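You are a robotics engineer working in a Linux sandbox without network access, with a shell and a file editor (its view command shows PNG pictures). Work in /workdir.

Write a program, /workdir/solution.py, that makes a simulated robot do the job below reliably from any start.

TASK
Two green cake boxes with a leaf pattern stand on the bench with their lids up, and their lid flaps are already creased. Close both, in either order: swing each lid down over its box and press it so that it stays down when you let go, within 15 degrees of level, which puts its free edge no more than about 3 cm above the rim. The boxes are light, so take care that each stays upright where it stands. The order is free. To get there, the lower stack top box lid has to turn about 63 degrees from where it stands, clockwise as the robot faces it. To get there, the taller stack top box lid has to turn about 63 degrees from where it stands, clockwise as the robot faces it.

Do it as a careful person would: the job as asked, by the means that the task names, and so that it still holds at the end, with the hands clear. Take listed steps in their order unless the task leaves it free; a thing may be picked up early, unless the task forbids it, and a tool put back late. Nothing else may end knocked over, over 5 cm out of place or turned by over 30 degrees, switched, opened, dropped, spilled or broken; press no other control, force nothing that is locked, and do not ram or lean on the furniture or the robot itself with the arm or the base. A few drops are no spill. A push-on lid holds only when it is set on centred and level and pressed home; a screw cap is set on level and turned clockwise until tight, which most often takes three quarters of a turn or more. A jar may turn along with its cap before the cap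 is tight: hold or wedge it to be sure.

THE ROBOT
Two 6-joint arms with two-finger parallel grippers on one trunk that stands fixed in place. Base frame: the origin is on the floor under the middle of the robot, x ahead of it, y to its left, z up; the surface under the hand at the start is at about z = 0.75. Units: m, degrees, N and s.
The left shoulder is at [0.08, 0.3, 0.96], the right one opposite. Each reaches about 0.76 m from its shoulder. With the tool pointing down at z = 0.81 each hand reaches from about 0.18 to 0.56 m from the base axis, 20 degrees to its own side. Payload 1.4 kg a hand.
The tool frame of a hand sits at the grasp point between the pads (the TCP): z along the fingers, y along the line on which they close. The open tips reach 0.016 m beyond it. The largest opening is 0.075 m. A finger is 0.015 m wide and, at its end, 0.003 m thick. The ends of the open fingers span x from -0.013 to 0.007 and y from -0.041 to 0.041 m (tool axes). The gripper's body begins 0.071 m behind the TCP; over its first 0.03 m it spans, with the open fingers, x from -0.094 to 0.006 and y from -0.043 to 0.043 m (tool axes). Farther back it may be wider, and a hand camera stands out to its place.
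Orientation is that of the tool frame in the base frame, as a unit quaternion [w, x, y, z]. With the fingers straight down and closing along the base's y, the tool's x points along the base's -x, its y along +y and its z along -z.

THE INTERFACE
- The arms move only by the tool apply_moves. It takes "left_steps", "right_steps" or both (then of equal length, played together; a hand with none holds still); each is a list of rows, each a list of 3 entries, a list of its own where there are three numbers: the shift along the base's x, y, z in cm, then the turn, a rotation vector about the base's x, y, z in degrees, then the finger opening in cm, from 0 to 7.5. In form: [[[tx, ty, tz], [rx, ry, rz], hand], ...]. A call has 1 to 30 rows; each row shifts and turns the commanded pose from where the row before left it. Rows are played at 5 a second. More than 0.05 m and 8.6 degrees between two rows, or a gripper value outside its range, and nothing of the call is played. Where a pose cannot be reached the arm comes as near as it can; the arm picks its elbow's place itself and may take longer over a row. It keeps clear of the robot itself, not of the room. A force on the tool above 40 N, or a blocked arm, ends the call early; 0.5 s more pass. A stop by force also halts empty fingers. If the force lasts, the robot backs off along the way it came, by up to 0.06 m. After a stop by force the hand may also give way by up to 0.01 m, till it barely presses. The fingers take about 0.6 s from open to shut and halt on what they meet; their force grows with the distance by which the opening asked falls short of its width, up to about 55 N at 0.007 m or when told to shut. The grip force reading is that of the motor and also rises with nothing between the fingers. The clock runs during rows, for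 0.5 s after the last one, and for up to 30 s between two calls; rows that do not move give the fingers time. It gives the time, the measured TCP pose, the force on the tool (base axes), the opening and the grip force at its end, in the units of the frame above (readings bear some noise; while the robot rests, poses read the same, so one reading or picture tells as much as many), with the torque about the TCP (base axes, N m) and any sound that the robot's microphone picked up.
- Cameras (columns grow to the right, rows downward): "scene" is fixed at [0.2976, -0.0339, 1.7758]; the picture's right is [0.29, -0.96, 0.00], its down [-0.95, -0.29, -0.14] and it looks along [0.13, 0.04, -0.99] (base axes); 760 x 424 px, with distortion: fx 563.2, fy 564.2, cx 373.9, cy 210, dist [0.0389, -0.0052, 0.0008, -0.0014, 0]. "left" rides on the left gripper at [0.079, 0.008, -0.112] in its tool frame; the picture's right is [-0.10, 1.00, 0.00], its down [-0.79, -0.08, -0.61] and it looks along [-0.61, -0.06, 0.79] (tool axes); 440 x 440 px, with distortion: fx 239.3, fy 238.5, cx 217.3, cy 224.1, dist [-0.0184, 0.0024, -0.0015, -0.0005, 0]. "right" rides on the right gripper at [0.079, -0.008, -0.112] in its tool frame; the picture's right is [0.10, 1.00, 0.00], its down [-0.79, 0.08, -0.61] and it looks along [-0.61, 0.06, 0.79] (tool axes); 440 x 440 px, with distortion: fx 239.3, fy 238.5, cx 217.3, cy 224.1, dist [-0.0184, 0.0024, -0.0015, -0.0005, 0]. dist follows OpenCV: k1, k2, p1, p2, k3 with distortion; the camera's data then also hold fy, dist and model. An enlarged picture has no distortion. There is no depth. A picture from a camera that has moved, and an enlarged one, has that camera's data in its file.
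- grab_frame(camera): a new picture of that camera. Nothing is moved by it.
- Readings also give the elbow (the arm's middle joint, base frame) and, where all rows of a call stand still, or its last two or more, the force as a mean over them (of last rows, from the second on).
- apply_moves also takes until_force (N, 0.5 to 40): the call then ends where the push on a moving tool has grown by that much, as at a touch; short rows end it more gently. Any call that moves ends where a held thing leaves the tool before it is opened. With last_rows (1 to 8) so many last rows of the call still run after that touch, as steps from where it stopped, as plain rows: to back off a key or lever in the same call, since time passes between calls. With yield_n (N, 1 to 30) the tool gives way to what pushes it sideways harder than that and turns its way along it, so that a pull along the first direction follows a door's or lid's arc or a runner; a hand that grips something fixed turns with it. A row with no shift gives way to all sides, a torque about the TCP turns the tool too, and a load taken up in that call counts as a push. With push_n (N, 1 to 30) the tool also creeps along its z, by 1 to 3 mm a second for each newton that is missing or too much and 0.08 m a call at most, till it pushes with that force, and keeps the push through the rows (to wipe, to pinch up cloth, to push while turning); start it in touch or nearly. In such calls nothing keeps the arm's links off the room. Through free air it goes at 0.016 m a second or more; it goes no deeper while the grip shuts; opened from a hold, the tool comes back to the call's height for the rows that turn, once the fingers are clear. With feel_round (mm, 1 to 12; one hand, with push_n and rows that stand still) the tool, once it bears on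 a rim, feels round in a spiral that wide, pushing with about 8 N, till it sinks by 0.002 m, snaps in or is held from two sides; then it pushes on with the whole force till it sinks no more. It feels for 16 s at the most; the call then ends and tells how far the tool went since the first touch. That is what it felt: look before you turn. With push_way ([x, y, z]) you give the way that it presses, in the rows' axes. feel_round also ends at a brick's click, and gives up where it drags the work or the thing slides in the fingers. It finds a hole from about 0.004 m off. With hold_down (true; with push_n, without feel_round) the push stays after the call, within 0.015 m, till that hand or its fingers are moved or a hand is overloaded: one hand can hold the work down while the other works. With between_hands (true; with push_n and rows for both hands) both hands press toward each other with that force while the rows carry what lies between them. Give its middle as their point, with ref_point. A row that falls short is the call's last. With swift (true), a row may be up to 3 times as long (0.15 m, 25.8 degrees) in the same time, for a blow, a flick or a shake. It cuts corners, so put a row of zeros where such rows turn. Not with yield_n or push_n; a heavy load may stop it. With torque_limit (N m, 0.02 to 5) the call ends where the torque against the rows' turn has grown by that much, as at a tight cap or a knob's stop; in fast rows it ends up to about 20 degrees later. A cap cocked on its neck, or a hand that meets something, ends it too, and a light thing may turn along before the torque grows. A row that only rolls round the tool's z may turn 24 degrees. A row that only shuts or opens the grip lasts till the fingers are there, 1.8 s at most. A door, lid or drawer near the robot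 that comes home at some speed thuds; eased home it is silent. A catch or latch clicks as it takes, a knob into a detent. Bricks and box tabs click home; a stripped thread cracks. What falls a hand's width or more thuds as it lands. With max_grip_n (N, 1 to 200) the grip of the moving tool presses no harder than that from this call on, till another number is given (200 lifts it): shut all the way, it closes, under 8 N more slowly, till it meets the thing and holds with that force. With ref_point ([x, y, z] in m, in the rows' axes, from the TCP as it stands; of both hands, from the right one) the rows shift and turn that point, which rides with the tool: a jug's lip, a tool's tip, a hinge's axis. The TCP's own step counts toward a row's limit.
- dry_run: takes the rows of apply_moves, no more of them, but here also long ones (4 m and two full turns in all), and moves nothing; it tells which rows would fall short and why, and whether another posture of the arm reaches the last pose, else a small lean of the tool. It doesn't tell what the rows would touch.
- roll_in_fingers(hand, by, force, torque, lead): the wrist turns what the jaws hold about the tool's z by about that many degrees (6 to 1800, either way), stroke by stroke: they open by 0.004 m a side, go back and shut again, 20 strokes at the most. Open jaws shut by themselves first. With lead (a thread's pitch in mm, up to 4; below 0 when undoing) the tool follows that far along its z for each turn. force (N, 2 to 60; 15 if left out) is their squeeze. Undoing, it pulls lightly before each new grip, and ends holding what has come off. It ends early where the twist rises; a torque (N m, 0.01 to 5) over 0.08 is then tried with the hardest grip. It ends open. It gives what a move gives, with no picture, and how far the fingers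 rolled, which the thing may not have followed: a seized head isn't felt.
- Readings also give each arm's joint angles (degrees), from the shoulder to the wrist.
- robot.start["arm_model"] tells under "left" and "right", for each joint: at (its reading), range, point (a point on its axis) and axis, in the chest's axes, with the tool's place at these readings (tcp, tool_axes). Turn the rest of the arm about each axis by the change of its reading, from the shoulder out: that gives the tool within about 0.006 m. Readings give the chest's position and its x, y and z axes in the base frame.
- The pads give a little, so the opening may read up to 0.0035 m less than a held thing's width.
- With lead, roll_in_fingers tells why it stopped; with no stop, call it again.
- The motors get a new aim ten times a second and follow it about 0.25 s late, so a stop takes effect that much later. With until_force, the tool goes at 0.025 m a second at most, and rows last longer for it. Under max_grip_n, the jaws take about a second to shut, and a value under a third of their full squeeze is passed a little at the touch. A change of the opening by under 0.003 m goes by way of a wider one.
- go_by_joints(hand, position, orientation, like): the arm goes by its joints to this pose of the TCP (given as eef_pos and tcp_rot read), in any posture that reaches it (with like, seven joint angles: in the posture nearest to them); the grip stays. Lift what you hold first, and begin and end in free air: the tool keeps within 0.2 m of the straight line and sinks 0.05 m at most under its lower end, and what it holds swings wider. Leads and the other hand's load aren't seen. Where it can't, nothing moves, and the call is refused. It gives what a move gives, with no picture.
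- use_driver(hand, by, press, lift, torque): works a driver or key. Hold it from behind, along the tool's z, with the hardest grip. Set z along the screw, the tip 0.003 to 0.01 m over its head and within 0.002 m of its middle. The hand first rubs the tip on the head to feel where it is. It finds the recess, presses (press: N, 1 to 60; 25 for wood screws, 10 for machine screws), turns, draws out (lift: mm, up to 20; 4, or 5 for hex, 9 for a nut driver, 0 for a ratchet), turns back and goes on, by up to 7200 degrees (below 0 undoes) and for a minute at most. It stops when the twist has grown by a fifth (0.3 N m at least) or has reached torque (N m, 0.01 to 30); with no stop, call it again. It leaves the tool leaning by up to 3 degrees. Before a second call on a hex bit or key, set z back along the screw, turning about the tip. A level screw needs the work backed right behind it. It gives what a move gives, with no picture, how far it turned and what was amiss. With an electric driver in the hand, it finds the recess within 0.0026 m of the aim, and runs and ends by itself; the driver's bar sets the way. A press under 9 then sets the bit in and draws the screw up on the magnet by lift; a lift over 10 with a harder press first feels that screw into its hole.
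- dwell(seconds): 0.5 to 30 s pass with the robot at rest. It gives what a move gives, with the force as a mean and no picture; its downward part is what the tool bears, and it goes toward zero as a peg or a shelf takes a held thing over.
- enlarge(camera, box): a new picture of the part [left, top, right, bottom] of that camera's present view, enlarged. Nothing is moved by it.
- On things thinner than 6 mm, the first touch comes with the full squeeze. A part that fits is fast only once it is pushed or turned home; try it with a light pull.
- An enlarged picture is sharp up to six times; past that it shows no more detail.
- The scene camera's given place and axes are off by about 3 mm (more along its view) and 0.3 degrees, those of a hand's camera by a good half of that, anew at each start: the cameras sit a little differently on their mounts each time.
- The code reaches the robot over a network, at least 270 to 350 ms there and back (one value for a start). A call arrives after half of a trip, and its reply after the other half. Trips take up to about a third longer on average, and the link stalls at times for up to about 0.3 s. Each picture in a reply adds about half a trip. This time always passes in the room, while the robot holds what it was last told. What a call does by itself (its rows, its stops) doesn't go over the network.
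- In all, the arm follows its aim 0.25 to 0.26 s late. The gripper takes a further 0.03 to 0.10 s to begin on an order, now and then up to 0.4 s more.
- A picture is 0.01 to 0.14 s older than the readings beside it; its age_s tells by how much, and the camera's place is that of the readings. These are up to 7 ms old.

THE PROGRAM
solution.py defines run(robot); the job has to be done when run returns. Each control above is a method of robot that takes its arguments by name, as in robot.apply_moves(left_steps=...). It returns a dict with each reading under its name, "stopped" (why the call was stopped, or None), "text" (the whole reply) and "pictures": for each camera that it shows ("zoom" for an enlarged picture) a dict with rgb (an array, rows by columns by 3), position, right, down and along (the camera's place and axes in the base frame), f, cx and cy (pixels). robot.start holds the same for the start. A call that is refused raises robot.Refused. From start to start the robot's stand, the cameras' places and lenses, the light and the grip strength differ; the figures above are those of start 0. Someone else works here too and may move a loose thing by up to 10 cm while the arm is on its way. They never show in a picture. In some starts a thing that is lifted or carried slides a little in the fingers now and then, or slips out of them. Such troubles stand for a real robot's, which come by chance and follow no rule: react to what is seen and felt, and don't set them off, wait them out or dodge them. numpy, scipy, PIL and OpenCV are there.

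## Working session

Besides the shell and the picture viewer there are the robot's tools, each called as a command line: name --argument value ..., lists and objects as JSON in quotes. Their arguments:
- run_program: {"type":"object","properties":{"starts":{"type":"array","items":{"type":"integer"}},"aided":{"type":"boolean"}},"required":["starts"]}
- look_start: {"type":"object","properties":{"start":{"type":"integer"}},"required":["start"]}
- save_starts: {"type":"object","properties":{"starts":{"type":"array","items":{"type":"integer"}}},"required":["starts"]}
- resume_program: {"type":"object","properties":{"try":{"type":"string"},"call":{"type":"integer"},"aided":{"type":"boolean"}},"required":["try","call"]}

Start 0 reads:
t: 0.0
left_eef_pos: [0.3963, 0.3032, 0.8859]
left_tcp_rot: [-0.001, 0.0, 1.0, 0.004]
left_contact_force: [-0.4, 0.1, -0.2]
left_torque: [0.01, 0.01, 0.0]
left_width: 0.0749
left_finger_force: 0.0
left_joint angles: [-0.2, 26.7, 0.0, 93.2, 60.3, 90.5, -0.3]
left_elbow: [0.1958, 0.2989, 1.1953]
right_eef_pos: [0.3982, -0.3028, 0.8849]
right_tcp_rot: [0.003, 0.0, 1.0, -0.003]
right_contact_force: [-1.3, -0.2, -0.4]
right_torque: [-0.03, 0.03, 0.01]
right_width: 0.0751
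right_finger_force: 0.1
right_joint angles: [-0.3, 26.7, 0.0, 93.3, 59.7, 90.3, -0.3]
right_elbow: [0.197, -0.302, 1.1961]
chest position: [0.0001, -0.0001, 0.9601]
chest axes: [[1.0, 0.0, 0.0], [0.0, 1.0, 0.0], [0.0, 0.0, 1.0]]
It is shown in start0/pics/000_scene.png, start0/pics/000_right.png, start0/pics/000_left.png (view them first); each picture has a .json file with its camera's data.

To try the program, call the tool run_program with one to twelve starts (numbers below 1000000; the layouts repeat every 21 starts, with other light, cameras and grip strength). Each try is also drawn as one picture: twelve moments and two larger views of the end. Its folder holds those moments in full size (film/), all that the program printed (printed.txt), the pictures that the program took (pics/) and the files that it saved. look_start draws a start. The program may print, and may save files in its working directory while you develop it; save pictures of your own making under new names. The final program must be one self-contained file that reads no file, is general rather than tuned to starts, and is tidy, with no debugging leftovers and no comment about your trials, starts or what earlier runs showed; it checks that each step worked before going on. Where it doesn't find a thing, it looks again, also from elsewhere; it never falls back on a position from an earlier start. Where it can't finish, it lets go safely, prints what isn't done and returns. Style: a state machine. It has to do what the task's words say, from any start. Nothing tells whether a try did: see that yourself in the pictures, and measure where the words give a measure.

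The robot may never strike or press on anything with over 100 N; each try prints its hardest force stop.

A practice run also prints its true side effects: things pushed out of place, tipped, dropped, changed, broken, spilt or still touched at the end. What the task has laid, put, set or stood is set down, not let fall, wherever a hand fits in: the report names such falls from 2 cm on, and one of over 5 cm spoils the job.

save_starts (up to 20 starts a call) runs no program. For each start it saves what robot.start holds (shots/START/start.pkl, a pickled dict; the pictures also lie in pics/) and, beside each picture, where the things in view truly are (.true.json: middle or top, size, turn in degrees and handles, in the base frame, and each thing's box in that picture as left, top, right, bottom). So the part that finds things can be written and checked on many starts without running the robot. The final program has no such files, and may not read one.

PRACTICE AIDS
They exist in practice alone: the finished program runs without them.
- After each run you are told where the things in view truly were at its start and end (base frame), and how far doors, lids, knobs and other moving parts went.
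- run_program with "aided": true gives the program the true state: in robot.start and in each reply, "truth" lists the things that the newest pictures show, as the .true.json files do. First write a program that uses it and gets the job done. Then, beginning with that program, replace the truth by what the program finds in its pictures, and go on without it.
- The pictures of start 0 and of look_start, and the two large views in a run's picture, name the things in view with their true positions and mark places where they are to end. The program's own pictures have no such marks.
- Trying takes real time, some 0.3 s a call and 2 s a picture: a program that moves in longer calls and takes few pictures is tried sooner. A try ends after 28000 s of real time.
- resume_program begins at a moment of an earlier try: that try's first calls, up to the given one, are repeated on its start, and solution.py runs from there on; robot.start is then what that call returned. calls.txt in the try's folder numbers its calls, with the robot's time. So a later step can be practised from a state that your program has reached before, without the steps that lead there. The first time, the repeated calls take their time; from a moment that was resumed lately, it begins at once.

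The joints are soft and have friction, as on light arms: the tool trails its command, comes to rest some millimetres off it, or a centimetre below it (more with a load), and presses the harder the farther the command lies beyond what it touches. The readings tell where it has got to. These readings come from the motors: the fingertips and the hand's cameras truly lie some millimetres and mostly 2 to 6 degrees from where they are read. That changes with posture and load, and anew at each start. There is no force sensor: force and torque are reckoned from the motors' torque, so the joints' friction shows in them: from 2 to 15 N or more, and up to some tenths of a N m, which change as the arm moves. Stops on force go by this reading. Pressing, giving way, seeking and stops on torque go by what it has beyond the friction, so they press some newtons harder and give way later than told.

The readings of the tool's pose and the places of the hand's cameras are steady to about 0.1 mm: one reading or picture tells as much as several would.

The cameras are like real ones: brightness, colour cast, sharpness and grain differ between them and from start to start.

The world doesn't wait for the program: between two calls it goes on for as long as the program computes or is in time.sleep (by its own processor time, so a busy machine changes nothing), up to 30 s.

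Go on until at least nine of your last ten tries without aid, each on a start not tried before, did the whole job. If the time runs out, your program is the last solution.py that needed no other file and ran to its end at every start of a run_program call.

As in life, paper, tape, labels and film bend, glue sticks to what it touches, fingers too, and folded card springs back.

```bash
cd /workdir; ls -laR . | head -50; cat start0/pics/*.json
```

```text
.:
total 16
drwxr-xr-x  4 agent agent 4096 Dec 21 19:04 .
drwxr-xr-x 22 root  root  4096 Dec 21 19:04 ..
drwxr-xr-x  2 agent agent 4096 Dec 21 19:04 pics
drwxr-xr-x  3 agent agent 4096 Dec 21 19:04 start0

./pics:
total 8
drwxr-xr-x 2 agent agent 4096 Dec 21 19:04 .
drwxr-xr-x 4 agent agent 4096 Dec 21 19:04 ..

./start0:
total 12
drwxr-xr-x 3 agent agent 4096 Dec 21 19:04 .
drwxr-xr-x 4 agent agent 4096 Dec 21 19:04 ..
drwxr-xr-x 2 agent agent 4096 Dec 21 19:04 pics

./start0/pics:
total 932
drwxr-xr-x 2 agent agent   4096 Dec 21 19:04 .
drwxr-xr-x 3 agent agent   4096 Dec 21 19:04 ..
-rw-r--r-- 1 agent agent    279 Jan  1  1970 000_left.json
-rw-r--r-- 1 agent agent 246976 Jan  1  1970 000_left.png
-rw-r--r-- 1 agent agent    279 Jan  1  1970 000_right.json
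-rw-r--r-- 1 agent agent 235126 Jan  1  1970 000_right.png
-rw-r--r-- 1 agent agent    278 Jan  1  1970 000_scene.json
-rw-r--r-- 1 agent agent 445850 Jan  1  1970 000_scene.png
{"position": [0.3176, 0.3098, 0.9998], "right": [0.0962, 0.9953, 0.0098], "down": [0.7874, -0.0821, 0.6109], "along": [0.6089, -0.0511, -0.7917], "f": 239.3, "cx": 217.3, "cy": 224.1, "fy": 238.5, "dist": [-0.0184, 0.0024, -0.0015, -0.0005, 0], "model": "radial", "age_s": 0.033}{"position": [0.3189, -0.3099, 0.9971], "right": [-0.0991, 0.9951, -0.0058], "down": [0.7829, 0.0816, 0.6168], "along": [0.6143, 0.0565, -0.7871], "f": 239.3, "cx": 217.3, "cy": 224.1, "fy": 238.5, "dist": [-0.0184, 0.0024, -0.0015, -0.0005, 0], "model": "radial", "age_s": 0.02}{"position": [0.2976, -0.0339, 1.7758], "right": [0.2924, -0.9563, 0.0], "down": [-0.9475, -0.2897, -0.1352], "along": [0.1293, 0.0395, -0.9908], "f": 563.2, "cx": 373.9, "cy": 210.0, "fy": 564.2, "dist": [0.0389, -0.0052, 0.0008, -0.0014, 0], "model": "radial", "age_s": 0.103}
```

View /workdir/start0/pics/000_scene.png

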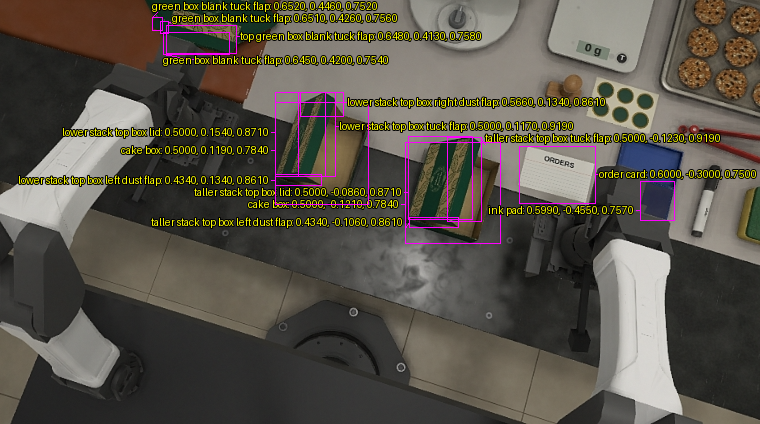

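View /workdir/start0/pics/000_left.png

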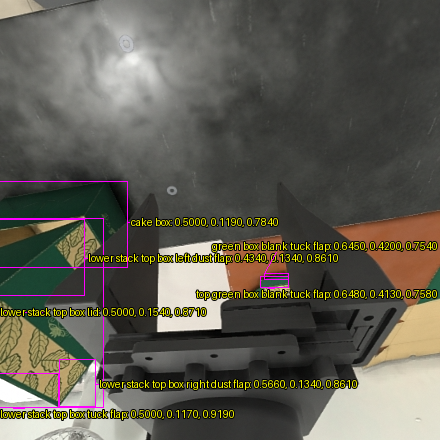

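View /workdir/start0/pics/000_right.png

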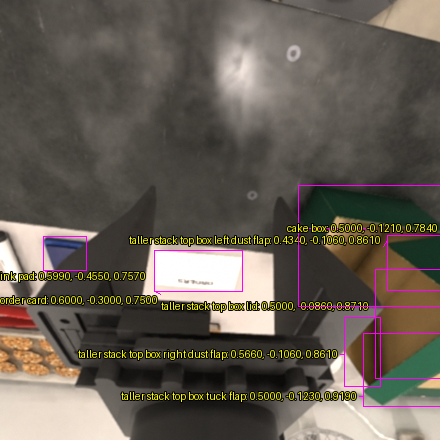

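save_starts --starts '[0,1,2,3,4,5,6,7,8,9,10,11,12,13,14,15,16,17,18,19]'

```text
shots/0: start.pkl, pics/000_scene.true.json, pics/000_right.true.json, pics/000_left.true.json
shots/1: start.pkl, pics/000_scene.true.json, pics/000_right.true.json, pics/000_left.true.json
shots/2: start.pkl, pics/000_scene.true.json, pics/000_right.true.json, pics/000_left.true.json
shots/3: start.pkl, pics/000_scene.true.json, pics/000_right.true.json, pics/000_left.true.json
shots/4: start.pkl, pics/000_scene.true.json, pics/000_right.true.json, pics/000_left.true.json
shots/5: start.pkl, pics/000_scene.true.json, pics/000_right.true.json, pics/000_left.true.json
shots/6: start.pkl, pics/000_scene.true.json, pics/000_right.true.json, pics/000_left.true.json
shots/7: start.pkl, pics/000_scene.true.json, pics/000_right.true.json, pics/000_left.true.json
shots/8: start.pkl, pics/000_scene.true.json, pics/000_right.true.json, pics/000_left.true.json
shots/9: start.pkl, pics/000_scene.true.json, pics/000_right.true.json, pics/000_left.true.json
shots/10: start.pkl, pics/000_scene.true.json, pics/000_right.true.json, pics/000_left.true.json
shots/11: start.pkl, pics/000_scene.true.json, pics/000_right.true.json, pics/000_left.true.json
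shots/12: start.pkl, pics/000_scene.true.json, pics/000_right.true.json, pics/000_left.true.json
shots/13: start.pkl, pics/000_scene.true.json, pics/000_right.true.json, pics/000_left.true.json
shots/14: start.pkl, pics/000_scene.true.json, pics/000_right.true.json, pics/000_left.true.json
shots/15: start.pkl, pics/000_scene.true.json, pics/000_right.true.json, pics/000_left.true.json
shots/16: start.pkl, pics/000_scene.true.json, pics/000_right.true.json, pics/000_left.true.json
shots/17: start.pkl, pics/000_scene.true.json, pics/000_right.true.json, pics/000_left.true.json
shots/18: start.pkl, pics/000_scene.true.json, pics/000_right.true.json, pics/000_left.true.json
shots/19: start.pkl, pics/000_scene.true.json, pics/000_right.true.json, pics/000_left.true.json
```

save_starts --starts '[20]'

```text
shots/20: start.pkl, pics/000_scene.true.json, pics/000_right.true.json, pics/000_left.true.json
```

```bash
cd /workdir; ls shots/0 shots/0/pics; cat shots/0/pics/000_scene.true.json; python3 -c "
import pickle
d=pickle.load(open('shots/0/start.pkl','rb'))
for k,v in d.items():
    if k!='pictures': print(k,':',v)
for k,v in d['pictures'].items():
    print(k,{a:(b if a!='rgb' else b.shape) for a,b in v.items()})
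"; nproc; free -g; python3 -V; pip list 2>/dev/null
```

```text
shots/0:
pics
start.pkl

shots/0/pics:
000_left.json
000_left.png
000_left.true.json
000_right.json
000_right.png
000_right.true.json
000_scene.json
000_scene.png
000_scene.true.json
{"time_s": 0.0, "things": [{"name": "lower stack top box lid", "centre": [0.5, 0.154, 0.871], "handles": [[0.5, 0.127, 0.924]], "moves": "turns", "axis": [1.0, 0.0, 0.0], "pivot": [0.5, 0.181, 0.818], "now": 27.4, "shut_open": [90.0, -25.0], "box": [275, 92, 325, 176]}, {"name": "taller stack top box lid", "centre": [0.5, -0.086, 0.871], "handles": [[0.5, -0.113, 0.924]], "moves": "turns", "axis": [1.0, 0.0, 0.0], "pivot": [0.5, -0.059, 0.818], "now": 27.4, "shut_open": [90.0, -25.0], "box": [408, 136, 472, 219]}, {"name": "lower stack top box left dust flap", "centre": [0.434, 0.134, 0.861], "moves": "turns", "axis": [0.0, -0.46, 0.89], "pivot": [0.432, 0.153, 0.871], "now": 94.9, "shut_open": [89.0, 0.0], "box": [275, 174, 321, 185]}, {"name": "taller stack top box left dust flap", "centre": [0.434, -0.106, 0.861], "moves": "turns", "axis": [0.0, -0.46, 0.89], "pivot": [0.432, -0.087, 0.871], "now": 94.9, "shut_open": [89.0, 0.0], "box": [409, 217, 458, 227]}, {"name": "taller stack top box tuck flap", "centre": [0.5, -0.123, 0.919], "moves": "turns", "axis": [1.0, 0.0, 0.0], "pivot": [0.5, -0.114, 0.924], "now": 95.3, "shut_open": [82.0, 0.0], "box": [447, 137, 481, 221]}, {"name": "lower stack top box tuck flap", "centre": [0.5, 0.117, 0.919], "moves": "turns", "axis": [1.0, 0.0, 0.0], "pivot": [0.5, 0.126, 0.924], "now": 95.3, "shut_open": [82.0, 0.0], "box": [298, 92, 335, 176]}, {"name": "cake box", "centre": [0.5, -0.121, 0.784], "size": [0.141, 0.126, 0.068], "yaw": 0.0, "tilt": 0, "foot_top_z": [0.75, 0.818], "box": [405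, 142, 500, 243]}, {"name": "cake box", "centre": [0.5, 0.119, 0.784], "size": [0.141, 0.126, 0.068], "yaw": 0.0, "tilt": 0, "foot_top_z": [0.75, 0.818], "box": [275, 102, 368, 204]}, {"name": "lower stack top box right dust flap", "centre": [0.566, 0.134, 0.861], "moves": "turns", "axis": [0.0, 0.46, -0.89], "pivot": [0.567, 0.153, 0.871], "now": 94.9, "shut_open": [89.0, 0.0], "box": [300, 92, 343, 116]}, {"name": "order card", "centre": [0.6, -0.3, 0.75], "size": [0.127, 0.076, 0.001], "yaw": -88.0, "tilt": 0, "foot_top_z": [0.75, 0.751], "box": [519, 146, 595, 203]}, {"name": "taller stack top box right dust flap", "centre": [0.566, -0.106, 0.861], "moves": "turns", "axis": [0.0, 0.46, -0.89], "pivot": [0.567, -0.087, 0.871], "now": 94.9, "shut_open": [89.0, 0.0]}, {"name": "ink pad", "centre": [0.599, -0.455, 0.757], "size": [0.11, 0.072, 0.014], "yaw": -90.0, "tilt": 0, "foot_top_z": [0.75, 0.764], "box": [640, 181, 674, 220]}, {"name": "top green box blank tuck flap", "centre": [0.648, 0.413, 0.758], "moves": "turns", "axis": [0.02, -1.0, 0.0], "pivot": [0.658, 0.413, 0.757], "now": -0.1, "shut_open": [90.0, 0.0], "box": [166, 25, 236, 53]}, {"name": "green box blank tuck flap", "centre": [0.645, 0.42, 0.754], "moves": "turns", "axis": [0.02, -1.0, 0.0], "pivot": [0.655, 0.42, 0.754], "now": 0.0, "shut_open": [90.0, 0.0], "box": [163, 32, 229, 54]}, {"name": "green box blank tuck flap", "centre": [0.651, 0.426, 0.756], "moves": "turns", "axis": [-0.01, -1.0, 0.0], "pivot": [0.661, 0.426, 0.756], "now": -0.0, "shut_open": [90.0, 0.0], "box": [160, 21, 168, 33]}, {"name": "green box blank tuck flap", "centre": [0.652, 0.446, 0.752], "moves": "turns", "axis": [-0.05, -1.0, 0.0], "pivot": [0.662, 0.445, 0.752], "now": 0.0, "shut_open": [90.0, 0.0], "box": [152, 17, 162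, 30]}]}stopped : None
text : t: 0.0
left_eef_pos: [0.3963, 0.3032, 0.8859]
left_tcp_rot: [-0.001, 0.0, 1.0, 0.004]
left_contact_force: [-0.4, 0.1, -0.2]
left_torque: [0.01, 0.01, 0.0]
left_width: 0.0749
left_finger_force: 0.0
left_joint angles: [-0.2, 26.7, 0.0, 93.2, 60.3, 90.5, -0.3]
left_elbow: [0.1958, 0.2989, 1.1953]
right_eef_pos: [0.3982, -0.3028, 0.8849]
right_tcp_rot: [0.003, 0.0, 1.0, -0.003]
right_contact_force: [-1.3, -0.2, -0.4]
right_torque: [-0.03, 0.03, 0.01]
right_width: 0.0751
right_finger_force: 0.1
right_joint angles: [-0.3, 26.7, 0.0, 93.3, 59.7, 90.3, -0.3]
right_elbow: [0.197, -0.302, 1.1961]
chest position: [0.0001, -0.0001, 0.9601]
chest axes: [[1.0, 0.0, 0.0], [0.0, 1.0, 0.0], [0.0, 0.0, 1.0]]
t : 0.0
left_eef_pos : [0.3963, 0.3032, 0.8859]
left_tcp_rot : [-0.001, 0.0, 1.0, 0.004]
left_contact_force : [-0.4, 0.1, -0.2]
left_torque : [0.01, 0.01, 0.0]
left_width : 0.0749
left_finger_force : 0.0
left_joint angles : [-0.2, 26.7, 0.0, 93.2, 60.3, 90.5, -0.3]
left_elbow : [0.1958, 0.2989, 1.1953]
right_eef_pos : [0.3982, -0.3028, 0.8849]
right_tcp_rot : [0.003, 0.0, 1.0, -0.003]
right_contact_force : [-1.3, -0.2, -0.4]
right_torque : [-0.03, 0.03, 0.01]
right_width : 0.0751
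right_finger_force : 0.1
right_joint angles : [-0.3, 26.7, 0.0, 93.3, 59.7, 90.3, -0.3]
right_elbow : [0.197, -0.302, 1.1961]
chest position : [0.0001, -0.0001, 0.9601]
chest axes : [[1.0, 0.0, 0.0], [0.0, 1.0, 0.0], [0.0, 0.0, 1.0]]
arm_model : {'left': {'at': [-0.24, 26.65, 0.0, 93.21, 60.25, 90.54, -0.25], 'range': [[-148.0, 173.0], [-88.0, 118.0], [0.0, 0.0], [2.0, 175.0], [-88.0, 88.0], [2.0, 178.0], [-118.0, 118.0]], 'point': [[0.06, 0.3, -0.0409], [0.08, 0.3001, 0.0], [0.08, 0.3001, 0.0], [0.1984, 0.3006, 0.2359], [0.4408, 0.3016, 0.166], [0.4801, 0.3018, 0.0919], [0.4405, 0.3019, 0.0567]], 'axis': [[0.0, 0.0, -1.0], [-0.0042, 1.0, 0.0], [0.0, 0.0, 0.0], [-0.0042, 1.0, 0.0], [-0.0042, 1.0, 0.0], [1.0, 0.0042, -0.002], [0.0021, -0.0094, 1.0]], 'slides': [False, False, False, False, False, False, False], 'tcp': [0.3963, 0.3032, -0.0742], 'tool_axes': [[-1.0, 0.0002, 0.0021], [0.0002, 1.0, 0.0094], [-0.0021, 0.0094, -1.0]]}, 'right': {'at': [-0.28, 26.72, 0.0, 93.26, 59.74, 90.33, -0.28], 'range': [[-148.0, 173.0], [-88.0, 118.0], [0.0, 0.0], [2.0, 175.0], [-88.0, 88.0], [2.0, 178.0], [-118.0, 118.0]], 'point': [[0.06, -0.3, -0.0409], [0.08, -0.3001, 0.0], [0.08, -0.3001, 0.0], [0.1987, -0.3006, 0.2358], [0.4409, -0.3018, 0.1654], [0.4808, -0.302, 0.0915], [0.4415, -0.302, 0.0561]], 'axis': [[0.0, 0.0, 1.0], [0.0048, 1.0, 0.0], [0.0, 0.0, 0.0], [0.0048, 1.0, 0.0], [0.0048, 1.0, 0.0], [-1.0, 0.0048, -0.005], [0.005, -0.0059, -1.0]], 'slides': [False, False, False, False, False, False, False], 'tcp': [0.3981, -0.3028, -0.0752], 'tool_axes': [[-1.0, -0.0001, -0.005], [-0.0001, 1.0, -0.0059], [0.005, -0.0059, -1.0]]}}
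scene {'position': array([ 0.2976, -0.0339,  1.7758]), 'right': array([ 0.2924, -0.9563,  0.    ]), 'down': array([-0.9475, -0.2897, -0.1352]), 'along': array([ 0.1293,  0.0395, -0.9908]), 'f': 563.2, 'cx': 373.9, 'cy': 210.0, 'fy': 564.2, 'dist': array([ 0.0389, -0.0052,  0.0008, -0.0014,  0.    ]), 'model': 'radial', 'age_s': 0.103, 'rgb': (424, 760, 3)}
right {'position': array([ 0.3189, -0.3099,  0.9971]), 'right': array([-0.0991,  0.9951, -0.0058]), 'down': array([0.7829, 0.0816, 0.6168]), 'along': array([ 0.6143,  0.0565, -0.7871]), 'f': 239.3, 'cx': 217.3, 'cy': 224.1, 'fy': 238.5, 'dist': array([-0.0184,  0.0024, -0.0015, -0.0005,  0.    ]), 'model': 'radial', 'age_s': 0.02, 'rgb': (440, 440, 3)}
left {'position': array([0.3176, 0.3098, 0.9998]), 'right': array([0.0962, 0.9953, 0.0098]), 'down': array([ 0.7874, -0.0821,  0.6109]), 'along': array([ 0.6089, -0.0511, -0.7917]), 'f': 239.3, 'cx': 217.3, 'cy': 224.1, 'fy': 238.5, 'dist': array([-0.0184,  0.0024, -0.0015, -0.0005,  0.    ]), 'model': 'radial', 'age_s': 0.033, 'rgb': (440, 440, 3)}
2
               total        used        free      shared  buff/cache   available
Mem:               3           0           3           0           0           3
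Swap:              0           0           0
Python 3.13.15
```

```bash
cd /workdir; python3 -c "
import json,pickle
for s in range(21):
    t=json.load(open(f'shots/{s}/pics/000_scene.true.json'))['things']
    d=pickle.load(open(f'shots/{s}/start.pkl','rb'))
    print(s,d['left_eef_pos'],d['right_eef_pos'],d['chest position'],d['pictures']['scene']['position'],d['pictures']['scene']['f'],d['pictures']['scene']['rgb'].shape)
    for x in t:
        if x['name']=='cake box': print('   ',x['name'],x['centre'],x['size'],x['yaw'],x['foot_top_z'])
        if x['name'].endswith('lid'): print('   ',x['name'],x['centre'],x['handles'],x['axis'],x['pivot'],x['now'],x['shut_open'])
        if 'stack' in x['name'] and x['name'].endswith('flap'): print('       ',x['name'],x['now'],x['shut_open'])
"
python3 -c "
from PIL import Image
for k in range(0,21,6):
    im=Image.new('RGB',(1520,424*3))
    for i,s in enumerate(range(k,min(21,k+6))):
        im.paste(Image.open(f'shots/{s}/pics/000_scene.png'),((i%2)*760,(i//2)*424))
    im.save(f'/tmp/m{k}.png')
"; python3 -c "
import numpy, scipy, cv2, PIL; print(numpy.__version__, scipy.__version__, cv2.__version__, PIL.__version__)"
```

```text
0 [0.3963, 0.3032, 0.8859] [0.3982, -0.3028, 0.8849] [0.0001, -0.0001, 0.9601] [ 0.2976 -0.0339  1.7758] 563.2 (424, 760, 3)
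    lower stack top box lid [0.5, 0.154, 0.871] [[0.5, 0.127, 0.924]] [1.0, 0.0, 0.0] [0.5, 0.181, 0.818] 27.4 [90.0, -25.0]
    taller stack top box lid [0.5, -0.086, 0.871] [[0.5, -0.113, 0.924]] [1.0, 0.0, 0.0] [0.5, -0.059, 0.818] 27.4 [90.0, -25.0]
        lower stack top box left dust flap 94.9 [89.0, 0.0]
        taller stack top box left dust flap 94.9 [89.0, 0.0]
        taller stack top box tuck flap 95.3 [82.0, 0.0]
        lower stack top box tuck flap 95.3 [82.0, 0.0]
    cake box [0.5, -0.121, 0.784] [0.141, 0.126, 0.068] 0.0 [0.75, 0.818]
    cake box [0.5, 0.119, 0.784] [0.141, 0.126, 0.068] 0.0 [0.75, 0.818]
        lower stack top box right dust flap 94.9 [89.0, 0.0]
        taller stack top box right dust flap 94.9 [89.0, 0.0]
1 [0.3972, 0.3023, 0.8851] [0.3973, -0.303, 0.8846] [0.0, -0.0001, 0.96] [0.2441 0.1027 1.7617] 563.2 (424, 760, 3)
    lower stack top box lid [0.5, 0.104, 0.871] [[0.5, 0.077, 0.924]] [1.0, 0.0, 0.0] [0.5, 0.131, 0.818] 27.4 [90.0, -25.0]
    taller stack top box lid [0.5, -0.136, 0.871] [[0.5, -0.163, 0.924]] [1.0, 0.0, 0.0] [0.5, -0.109, 0.818] 27.4 [90.0, -25.0]
        taller stack top box left dust flap 94.9 [89.0, 0.0]
        taller stack top box tuck flap 95.3 [82.0, 0.0]
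    cake box [0.5, -0.171, 0.784] [0.141, 0.126, 0.068] 0.0 [0.75, 0.818]
        lower stack top box left dust flap 94.9 [89.0, 0.0]
        lower stack top box tuck flap 95.3 [82.0, 0.0]
    cake box [0.5, 0.069, 0.784] [0.141, 0.126, 0.068] 0.0 [0.75, 0.818]
        lower stack top box right dust flap 94.9 [89.0, 0.0]
2 [0.3983, 0.2998, 0.8857] [0.3987, -0.2999, 0.8844] [-0.0001, -0.0001, 0.9599] [0.3072 0.0046 1.7681] 563.2 (424, 760, 3)
    lower stack top box lid [0.55, 0.154, 0.871] [[0.55, 0.127, 0.924]] [1.0, 0.0, 0.0] [0.55, 0.181, 0.818] 27.4 [90.0, -25.0]
    taller stack top box lid [0.55, -0.086, 0.871] [[0.55, -0.113, 0.924]] [1.0, 0.0, 0.0] [0.55, -0.059, 0.818] 27.4 [90.0, -25.0]
        lower stack top box left dust flap 94.9 [89.0, 0.0]
        taller stack top box left dust flap 94.9 [89.0, 0.0]
        taller stack top box tuck flap 95.3 [82.0, 0.0]
        lower stack top box tuck flap 95.3 [82.0, 0.0]
    cake box [0.55, -0.121, 0.784] [0.141, 0.126, 0.068] 0.0 [0.75, 0.818]
    cake box [0.55, 0.119, 0.784] [0.141, 0.126, 0.068] 0.0 [0.75, 0.818]
        lower stack top box right dust flap 94.9 [89.0, 0.0]
        taller stack top box right dust flap 94.9 [89.0, 0.0]
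3 [0.3979, 0.3015, 0.8855] [0.3982, -0.2996, 0.8848] [-0.0, 0.0003, 0.96] [0.2834 0.0279 1.7709] 563.2 (424, 760, 3)
    lower stack top box lid [0.5, 0.154, 0.871] [[0.5, 0.127, 0.924]] [1.0, 0.0, 0.0] [0.5, 0.181, 0.818] 27.4 [90.0, -25.0]
    taller stack top box lid [0.5, -0.086, 0.871] [[0.5, -0.113, 0.924]] [1.0, 0.0, 0.0] [0.5, -0.059, 0.818] 27.4 [90.0, -25.0]
        lower stack top box left dust flap 94.9 [89.0, 0.0]
        taller stack top box left dust flap 94.9 [89.0, 0.0]
        taller stack top box tuck flap 95.3 [82.0, 0.0]
        lower stack top box tuck flap 95.3 [82.0, 0.0]
    cake box [0.5, -0.121, 0.784] [0.141, 0.126, 0.068] 0.0 [0.75, 0.818]
    cake box [0.5, 0.119, 0.784] [0.141, 0.126, 0.068] 0.0 [0.75, 0.818]
        lower stack top box right dust flap 94.9 [89.0, 0.0]
        taller stack top box right dust flap 94.9 [89.0, 0.0]
4 [0.3991, 0.2995, 0.8853] [0.3969, -0.3025, 0.8844] [0.0001, 0.0, 0.9602] [0.2052 0.193  1.7336] 492.8 (424, 760, 3)
    lower stack top box lid [0.5, 0.104, 0.871] [[0.5, 0.077, 0.924]] [1.0, 0.0, 0.0] [0.5, 0.131, 0.818] 27.4 [90.0, -25.0]
    taller stack top box lid [0.5, -0.136, 0.871] [[0.5, -0.163, 0.924]] [1.0, 0.0, 0.0] [0.5, -0.109, 0.818] 27.4 [90.0, -25.0]
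        taller stack top box left dust flap 94.9 [89.0, 0.0]
        taller stack top box tuck flap 95.3 [82.0, 0.0]
    cake box [0.5, -0.171, 0.784] [0.141, 0.126, 0.068] 0.0 [0.75, 0.818]
        lower stack top box left dust flap 94.9 [89.0, 0.0]
        taller stack top box right dust flap 94.9 [89.0, 0.0]
        lower stack top box tuck flap 95.3 [82.0, 0.0]
    cake box [0.5, 0.069, 0.784] [0.141, 0.126, 0.068] 0.0 [0.75, 0.818]
        lower stack top box right dust flap 94.9 [89.0, 0.0]
5 [0.3979, 0.3027, 0.8852] [0.3974, -0.2993, 0.8843] [-0.0002, -0.0, 0.9601] [0.1488 0.1382 1.7143] 563.2 (424, 760, 3)
    lower stack top box lid [0.55, 0.154, 0.871] [[0.55, 0.127, 0.924]] [1.0, 0.0, 0.0] [0.55, 0.181, 0.818] 27.4 [90.0, -25.0]
    taller stack top box lid [0.55, -0.086, 0.871] [[0.55, -0.113, 0.924]] [1.0, 0.0, 0.0] [0.55, -0.059, 0.818] 27.4 [90.0, -25.0]
        lower stack top box left dust flap 94.9 [89.0, 0.0]
        taller stack top box left dust flap 94.9 [89.0, 0.0]
        taller stack top box tuck flap 95.3 [82.0, 0.0]
        lower stack top box tuck flap 95.3 [82.0, 0.0]
    cake box [0.55, -0.121, 0.784] [0.141, 0.126, 0.068] 0.0 [0.75, 0.818]
    cake box [0.55, 0.119, 0.784] [0.141, 0.126, 0.068] 0.0 [0.75, 0.818]
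        lower stack top box right dust flap 94.9 [89.0, 0.0]
        taller stack top box right dust flap 94.9 [89.0, 0.0]
6 [0.398, 0.3029, 0.8853] [0.3939, -0.3024, 0.8847] [-0.0, 0.0001, 0.9602] [0.1842 0.0522 1.7541] 563.2 (424, 760, 3)
    lower stack top box lid [0.5, 0.154, 0.871] [[0.5, 0.127, 0.924]] [1.0, 0.0, 0.0] [0.5, 0.181, 0.818] 27.4 [90.0, -25.0]
    taller stack top box lid [0.5, -0.086, 0.871] [[0.5, -0.113, 0.924]] [1.0, 0.0, 0.0] [0.5, -0.059, 0.818] 27.4 [90.0, -25.0]
        lower stack top box left dust flap 94.9 [89.0, 0.0]
        taller stack top box left dust flap 94.9 [89.0, 0.0]
        taller stack top box tuck flap 95.3 [82.0, 0.0]
        lower stack top box tuck flap 95.3 [82.0, 0.0]
    cake box [0.5, 0.119, 0.784] [0.141, 0.126, 0.068] 0.0 [0.75, 0.818]
    cake box [0.5, -0.121, 0.784] [0.141, 0.126, 0.068] 0.0 [0.75, 0.818]
        lower stack top box right dust flap 94.9 [89.0, 0.0]
        taller stack top box right dust flap 94.9 [89.0, 0.0]
7 [0.3965, 0.3032, 0.8853] [0.3939, -0.3029, 0.8845] [0.0, -0.0, 0.96] [0.2533 0.0339 1.7705] 563.2 (424, 760, 3)
    lower stack top box lid [0.5, 0.104, 0.871] [[0.5, 0.077, 0.924]] [1.0, 0.0, 0.0] [0.5, 0.131, 0.818] 27.4 [90.0, -25.0]
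    taller stack top box lid [0.5, -0.136, 0.871] [[0.5, -0.163, 0.924]] [1.0, 0.0, 0.0] [0.5, -0.109, 0.818] 27.4 [90.0, -25.0]
        taller stack top box left dust flap 94.9 [89.0, 0.0]
        taller stack top box tuck flap 95.3 [82.0, 0.0]
    cake box [0.5, -0.171, 0.784] [0.141, 0.126, 0.068] 0.0 [0.75, 0.818]
        lower stack top box left dust flap 94.9 [89.0, 0.0]
        lower stack top box tuck flap 95.3 [82.0, 0.0]
    cake box [0.5, 0.069, 0.784] [0.141, 0.126, 0.068] 0.0 [0.75, 0.818]
        lower stack top box right dust flap 94.9 [89.0, 0.0]
8 [0.397, 0.2996, 0.8857] [0.3964, -0.3033, 0.8844] [-0.0001, -0.0002, 0.9599] [0.1581 0.0715 1.728 ] 563.2 (424, 760, 3)
    lower stack top box lid [0.55, 0.154, 0.871] [[0.55, 0.127, 0.924]] [1.0, 0.0, 0.0] [0.55, 0.181, 0.818] 27.4 [90.0, -25.0]
    taller stack top box lid [0.55, -0.086, 0.871] [[0.55, -0.113, 0.924]] [1.0, 0.0, 0.0] [0.55, -0.059, 0.818] 27.4 [90.0, -25.0]
        lower stack top box left dust flap 94.9 [89.0, 0.0]
        taller stack top box left dust flap 94.9 [89.0, 0.0]
        taller stack top box tuck flap 95.3 [82.0, 0.0]
        lower stack top box tuck flap 95.3 [82.0, 0.0]
    cake box [0.55, 0.119, 0.784] [0.141, 0.126, 0.068] 0.0 [0.75, 0.818]
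    cake box [0.55, -0.121, 0.784] [0.141, 0.126, 0.068] 0.0 [0.75, 0.818]
        lower stack top box right dust flap 94.9 [89.0, 0.0]
        taller stack top box right dust flap 94.9 [89.0, 0.0]
9 [0.3982, 0.2999, 0.8856] [0.3974, -0.3025, 0.8845] [0.0, -0.0, 0.96] [0.2842 0.07   1.7694] 563.2 (424, 760, 3)
    lower stack top box lid [0.5, 0.154, 0.871] [[0.5, 0.127, 0.924]] [1.0, 0.0, 0.0] [0.5, 0.181, 0.818] 27.4 [90.0, -25.0]
    taller stack top box lid [0.5, -0.086, 0.871] [[0.5, -0.113, 0.924]] [1.0, 0.0, 0.0] [0.5, -0.059, 0.818] 27.4 [90.0, -25.0]
        lower stack top box left dust flap 94.9 [89.0, 0.0]
        taller stack top box left dust flap 94.9 [89.0, 0.0]
        taller stack top box tuck flap 95.3 [82.0, 0.0]
        lower stack top box tuck flap 95.3 [82.0, 0.0]
    cake box [0.5, 0.119, 0.784] [0.141, 0.126, 0.068] 0.0 [0.75, 0.818]
    cake box [0.5, -0.121, 0.784] [0.141, 0.126, 0.068] 0.0 [0.75, 0.818]
        lower stack top box right dust flap 94.9 [89.0, 0.0]
        taller stack top box right dust flap 94.9 [89.0, 0.0]
10 [0.3981, 0.2978, 0.8846] [0.3975, -0.3, 0.8846] [-0.0, 0.0, 0.96] [ 0.3791 -0.0868  1.771 ] 526.0 (424, 760, 3)
    lower stack top box lid [0.5, 0.104, 0.871] [[0.5, 0.077, 0.924]] [1.0, 0.0, 0.0] [0.5, 0.131, 0.818] 27.4 [90.0, -25.0]
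    taller stack top box lid [0.5, -0.136, 0.871] [[0.5, -0.163, 0.924]] [1.0, 0.0, 0.0] [0.5, -0.109, 0.818] 27.4 [90.0, -25.0]
        taller stack top box left dust flap 94.9 [89.0, 0.0]
        taller stack top box tuck flap 95.3 [82.0, 0.0]
    cake box [0.5, -0.171, 0.784] [0.141, 0.126, 0.068] 0.0 [0.75, 0.818]
        lower stack top box left dust flap 94.9 [89.0, 0.0]
        taller stack top box right dust flap 94.9 [89.0, 0.0]
        lower stack top box tuck flap 95.3 [82.0, 0.0]
    cake box [0.5, 0.069, 0.784] [0.141, 0.126, 0.068] 0.0 [0.75, 0.818]
        lower stack top box right dust flap 94.9 [89.0, 0.0]
11 [0.3986, 0.3031, 0.8865] [0.3987, -0.3028, 0.8847] [0.0, 0.0, 0.96] [0.3278 0.2046 1.7466] 482.8 (424, 760, 3)
    lower stack top box lid [0.55, 0.154, 0.871] [[0.55, 0.127, 0.924]] [1.0, 0.0, 0.0] [0.55, 0.181, 0.818] 27.4 [90.0, -25.0]
    taller stack top box lid [0.55, -0.086, 0.871] [[0.55, -0.113, 0.924]] [1.0, 0.0, 0.0] [0.55, -0.059, 0.818] 27.4 [90.0, -25.0]
        lower stack top box left dust flap 94.9 [89.0, 0.0]
        taller stack top box left dust flap 94.9 [89.0, 0.0]
        taller stack top box tuck flap 95.3 [82.0, 0.0]
        lower stack top box tuck flap 95.3 [82.0, 0.0]
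    cake box [0.55, -0.121, 0.784] [0.141, 0.126, 0.068] 0.0 [0.75, 0.818]
    cake box [0.55, 0.119, 0.784] [0.141, 0.126, 0.068] 0.0 [0.75, 0.818]
        taller stack top box right dust flap 94.9 [89.0, 0.0]
    ink pad lid [0.721, -0.455, 0.752] [[0.757, -0.455, 0.755]] [0.0, 1.0, 0.0] [0.685, -0.455, 0.759] 180.0 [0.0, 180.0]
12 [0.3933, 0.303, 0.8923] [0.3964, -0.3029, 0.8843] [0.0, 0.0001, 0.96] [ 0.0906 -0.013   1.7264] 563.2 (424, 760, 3)
    lower stack top box lid [0.5, 0.154, 0.871] [[0.5, 0.127, 0.924]] [1.0, 0.0, 0.0] [0.5, 0.181, 0.818] 27.4 [90.0, -25.0]
    taller stack top box lid [0.5, -0.086, 0.871] [[0.5, -0.113, 0.924]] [1.0, 0.0, 0.0] [0.5, -0.059, 0.818] 27.4 [90.0, -25.0]
        lower stack top box left dust flap 94.9 [89.0, 0.0]
        taller stack top box left dust flap 94.9 [89.0, 0.0]
        taller stack top box tuck flap 95.3 [82.0, 0.0]
        lower stack top box tuck flap 95.3 [82.0, 0.0]
    cake box [0.5, -0.121, 0.784] [0.141, 0.126, 0.068] 0.0 [0.75, 0.818]
    cake box [0.5, 0.119, 0.784] [0.141, 0.126, 0.068] 0.0 [0.75, 0.818]
        lower stack top box right dust flap 94.9 [89.0, 0.0]
        taller stack top box right dust flap 94.9 [89.0, 0.0]
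    ink pad lid [0.671, -0.455, 0.752] [[0.707, -0.455, 0.755]] [0.0, 1.0, 0.0] [0.635, -0.455, 0.759] 180.0 [0.0, 180.0]
13 [0.3944, 0.3001, 0.8898] [0.398, -0.3022, 0.8845] [-0.0001, -0.0001, 0.9601] [ 0.2139 -0.1548  1.7447] 563.2 (424, 760, 3)
    lower stack top box lid [0.5, 0.104, 0.871] [[0.5, 0.077, 0.924]] [1.0, 0.0, 0.0] [0.5, 0.131, 0.818] 27.4 [90.0, -25.0]
    taller stack top box lid [0.5, -0.136, 0.871] [[0.5, -0.163, 0.924]] [1.0, 0.0, 0.0] [0.5, -0.109, 0.818] 27.4 [90.0, -25.0]
        taller stack top box left dust flap 94.9 [89.0, 0.0]
        taller stack top box tuck flap 95.3 [82.0, 0.0]
    cake box [0.5, -0.171, 0.784] [0.141, 0.126, 0.068] 0.0 [0.75, 0.818]
        lower stack top box left dust flap 94.9 [89.0, 0.0]
        taller stack top box right dust flap 94.9 [89.0, 0.0]
        lower stack top box tuck flap 95.3 [82.0, 0.0]
        lower stack top box right dust flap 94.9 [89.0, 0.0]
    cake box [0.5, 0.069, 0.784] [0.141, 0.126, 0.068] 0.0 [0.75, 0.818]
14 [0.394, 0.2998, 0.8907] [0.3981, -0.2999, 0.8845] [0.0001, -0.0001, 0.9601] [0.3399 0.0969 1.7662] 563.2 (424, 760, 3)
    lower stack top box lid [0.55, 0.154, 0.871] [[0.55, 0.127, 0.924]] [1.0, 0.0, 0.0] [0.55, 0.181, 0.818] 27.4 [90.0, -25.0]
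    taller stack top box lid [0.55, -0.086, 0.871] [[0.55, -0.113, 0.924]] [1.0, 0.0, 0.0] [0.55, -0.059, 0.818] 27.4 [90.0, -25.0]
        lower stack top box left dust flap 94.9 [89.0, 0.0]
        taller stack top box left dust flap 94.9 [89.0, 0.0]
        taller stack top box tuck flap 95.3 [82.0, 0.0]
        lower stack top box tuck flap 95.3 [82.0, 0.0]
    cake box [0.55, -0.121, 0.784] [0.141, 0.126, 0.068] 0.0 [0.75, 0.818]
    cake box [0.55, 0.119, 0.784] [0.141, 0.126, 0.068] 0.0 [0.75, 0.818]
        lower stack top box right dust flap 94.9 [89.0, 0.0]
        taller stack top box right dust flap 94.9 [89.0, 0.0]
15 [0.3971, 0.2998, 0.885] [0.3967, -0.2998, 0.8844] [0.0, -0.0001, 0.96] [0.2065 0.0601 1.7553] 563.2 (424, 760, 3)
    lower stack top box lid [0.5, 0.104, 0.871] [[0.5, 0.077, 0.924]] [1.0, 0.0, 0.0] [0.5, 0.131, 0.818] 27.4 [90.0, -25.0]
    taller stack top box lid [0.5, -0.136, 0.871] [[0.5, -0.163, 0.924]] [1.0, 0.0, 0.0] [0.5, -0.109, 0.818] 27.4 [90.0, -25.0]
        taller stack top box left dust flap 94.9 [89.0, 0.0]
        taller stack top box tuck flap 95.3 [82.0, 0.0]
    cake box [0.5, -0.171, 0.784] [0.141, 0.126, 0.068] 0.0 [0.75, 0.818]
        lower stack top box left dust flap 94.9 [89.0, 0.0]
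        taller stack top box right dust flap 94.9 [89.0, 0.0]
        lower stack top box tuck flap 95.3 [82.0, 0.0]
    cake box [0.5, 0.069, 0.784] [0.141, 0.126, 0.068] 0.0 [0.75, 0.818]
        lower stack top box right dust flap 94.9 [89.0, 0.0]
16 [0.3965, 0.3031, 0.8851] [0.3977, -0.2997, 0.8842] [0.0, -0.0001, 0.96] [0.2953 0.1676 1.7497] 506.6 (424, 760, 3)
    lower stack top box lid [0.55, 0.154, 0.871] [[0.55, 0.127, 0.924]] [1.0, 0.0, 0.0] [0.55, 0.181, 0.818] 27.4 [90.0, -25.0]
    taller stack top box lid [0.55, -0.086, 0.871] [[0.55, -0.113, 0.924]] [1.0, 0.0, 0.0] [0.55, -0.059, 0.818] 27.4 [90.0, -25.0]
        lower stack top box left dust flap 94.9 [89.0, 0.0]
        taller stack top box left dust flap 94.9 [89.0, 0.0]
        taller stack top box tuck flap 95.3 [82.0, 0.0]
        lower stack top box tuck flap 95.3 [82.0, 0.0]
    cake box [0.55, -0.121, 0.784] [0.141, 0.126, 0.068] 0.0 [0.75, 0.818]
    cake box [0.55, 0.119, 0.784] [0.141, 0.126, 0.068] 0.0 [0.75, 0.818]
        lower stack top box right dust flap 94.9 [89.0, 0.0]
        taller stack top box right dust flap 94.9 [89.0, 0.0]
17 [0.397, 0.2992, 0.8851] [0.3969, -0.3028, 0.8845] [0.0, 0.0001, 0.9598] [ 0.2303 -0.172   1.7338] 515.1 (424, 760, 3)
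    lower stack top box lid [0.55, 0.154, 0.871] [[0.55, 0.127, 0.924]] [1.0, 0.0, 0.0] [0.55, 0.181, 0.818] 27.4 [90.0, -25.0]
    taller stack top box lid [0.55, -0.086, 0.871] [[0.55, -0.113, 0.924]] [1.0, 0.0, 0.0] [0.55, -0.059, 0.818] 27.4 [90.0, -25.0]
        lower stack top box left dust flap 94.9 [89.0, 0.0]
        taller stack top box left dust flap 94.9 [89.0, 0.0]
        taller stack top box tuck flap 95.3 [82.0, 0.0]
        lower stack top box tuck flap 95.3 [82.0, 0.0]
    cake box [0.55, 0.119, 0.784] [0.141, 0.126, 0.068] 0.0 [0.75, 0.818]
    cake box [0.55, -0.121, 0.784] [0.141, 0.126, 0.068] 0.0 [0.75, 0.818]
        lower stack top box right dust flap 94.9 [89.0, 0.0]
        taller stack top box right dust flap 94.9 [89.0, 0.0]
18 [0.399, 0.3028, 0.8856] [0.3969, -0.3027, 0.8846] [0.0001, -0.0, 0.9599] [ 0.2909 -0.0743  1.7654] 563.2 (424, 760, 3)
    lower stack top box lid [0.55, 0.154, 0.871] [[0.55, 0.127, 0.924]] [1.0, 0.0, 0.0] [0.55, 0.181, 0.818] 27.4 [90.0, -25.0]
    taller stack top box lid [0.55, -0.086, 0.871] [[0.55, -0.113, 0.924]] [1.0, 0.0, 0.0] [0.55, -0.059, 0.818] 27.4 [90.0, -25.0]
        lower stack top box left dust flap 94.9 [89.0, 0.0]
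        taller stack top box left dust flap 94.9 [89.0, 0.0]
        taller stack top box tuck flap 95.3 [82.0, 0.0]
        lower stack top box tuck flap 95.3 [82.0, 0.0]
    cake box [0.55, -0.121, 0.784] [0.141, 0.126, 0.068] 0.0 [0.75, 0.818]
    cake box [0.55, 0.119, 0.784] [0.141, 0.126, 0.068] 0.0 [0.75, 0.818]
        lower stack top box right dust flap 94.9 [89.0, 0.0]
        taller stack top box right dust flap 94.9 [89.0, 0.0]
19 [0.3938, 0.3014, 0.8903] [0.3977, -0.3023, 0.8845] [-0.0001, -0.0001, 0.96] [0.3273 0.0415 1.772 ] 563.2 (424, 760, 3)
    lower stack top box lid [0.55, 0.154, 0.871] [[0.55, 0.127, 0.924]] [1.0, 0.0, 0.0] [0.55, 0.181, 0.818] 27.4 [90.0, -25.0]
    taller stack top box lid [0.55, -0.086, 0.871] [[0.55, -0.113, 0.924]] [1.0, 0.0, 0.0] [0.55, -0.059, 0.818] 27.4 [90.0, -25.0]
        lower stack top box left dust flap 94.9 [89.0, 0.0]
        taller stack top box left dust flap 94.9 [89.0, 0.0]
        taller stack top box tuck flap 95.3 [82.0, 0.0]
        lower stack top box tuck flap 95.3 [82.0, 0.0]
    cake box [0.55, -0.121, 0.784] [0.141, 0.126, 0.068] 0.0 [0.75, 0.818]
    cake box [0.55, 0.119, 0.784] [0.141, 0.126, 0.068] 0.0 [0.75, 0.818]
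        lower stack top box right dust flap 94.9 [89.0, 0.0]
        taller stack top box right dust flap 94.9 [89.0, 0.0]
20 [0.3993, 0.3015, 0.8861] [0.3982, -0.2998, 0.8846] [0.0001, -0.0, 0.96] [0.362  0.0851 1.771 ] 543.4 (424, 760, 3)
    lower stack top box lid [0.55, 0.154, 0.871] [[0.55, 0.127, 0.924]] [1.0, 0.0, 0.0] [0.55, 0.181, 0.818] 27.4 [90.0, -25.0]
    taller stack top box lid [0.55, -0.086, 0.871] [[0.55, -0.113, 0.924]] [1.0, 0.0, 0.0] [0.55, -0.059, 0.818] 27.4 [90.0, -25.0]
        lower stack top box left dust flap 94.9 [89.0, 0.0]
        taller stack top box left dust flap 94.9 [89.0, 0.0]
        taller stack top box tuck flap 95.3 [82.0, 0.0]
        lower stack top box tuck flap 95.3 [82.0, 0.0]
    cake box [0.55, -0.121, 0.784] [0.141, 0.126, 0.068] 0.0 [0.75, 0.818]
    cake box [0.55, 0.119, 0.784] [0.141, 0.126, 0.068] 0.0 [0.75, 0.818]
        lower stack top box right dust flap 94.9 [89.0, 0.0]
        taller stack top box right dust flap 94.9 [89.0, 0.0]
2.3.5 1.16.1 4.12.0 12.3.0
```

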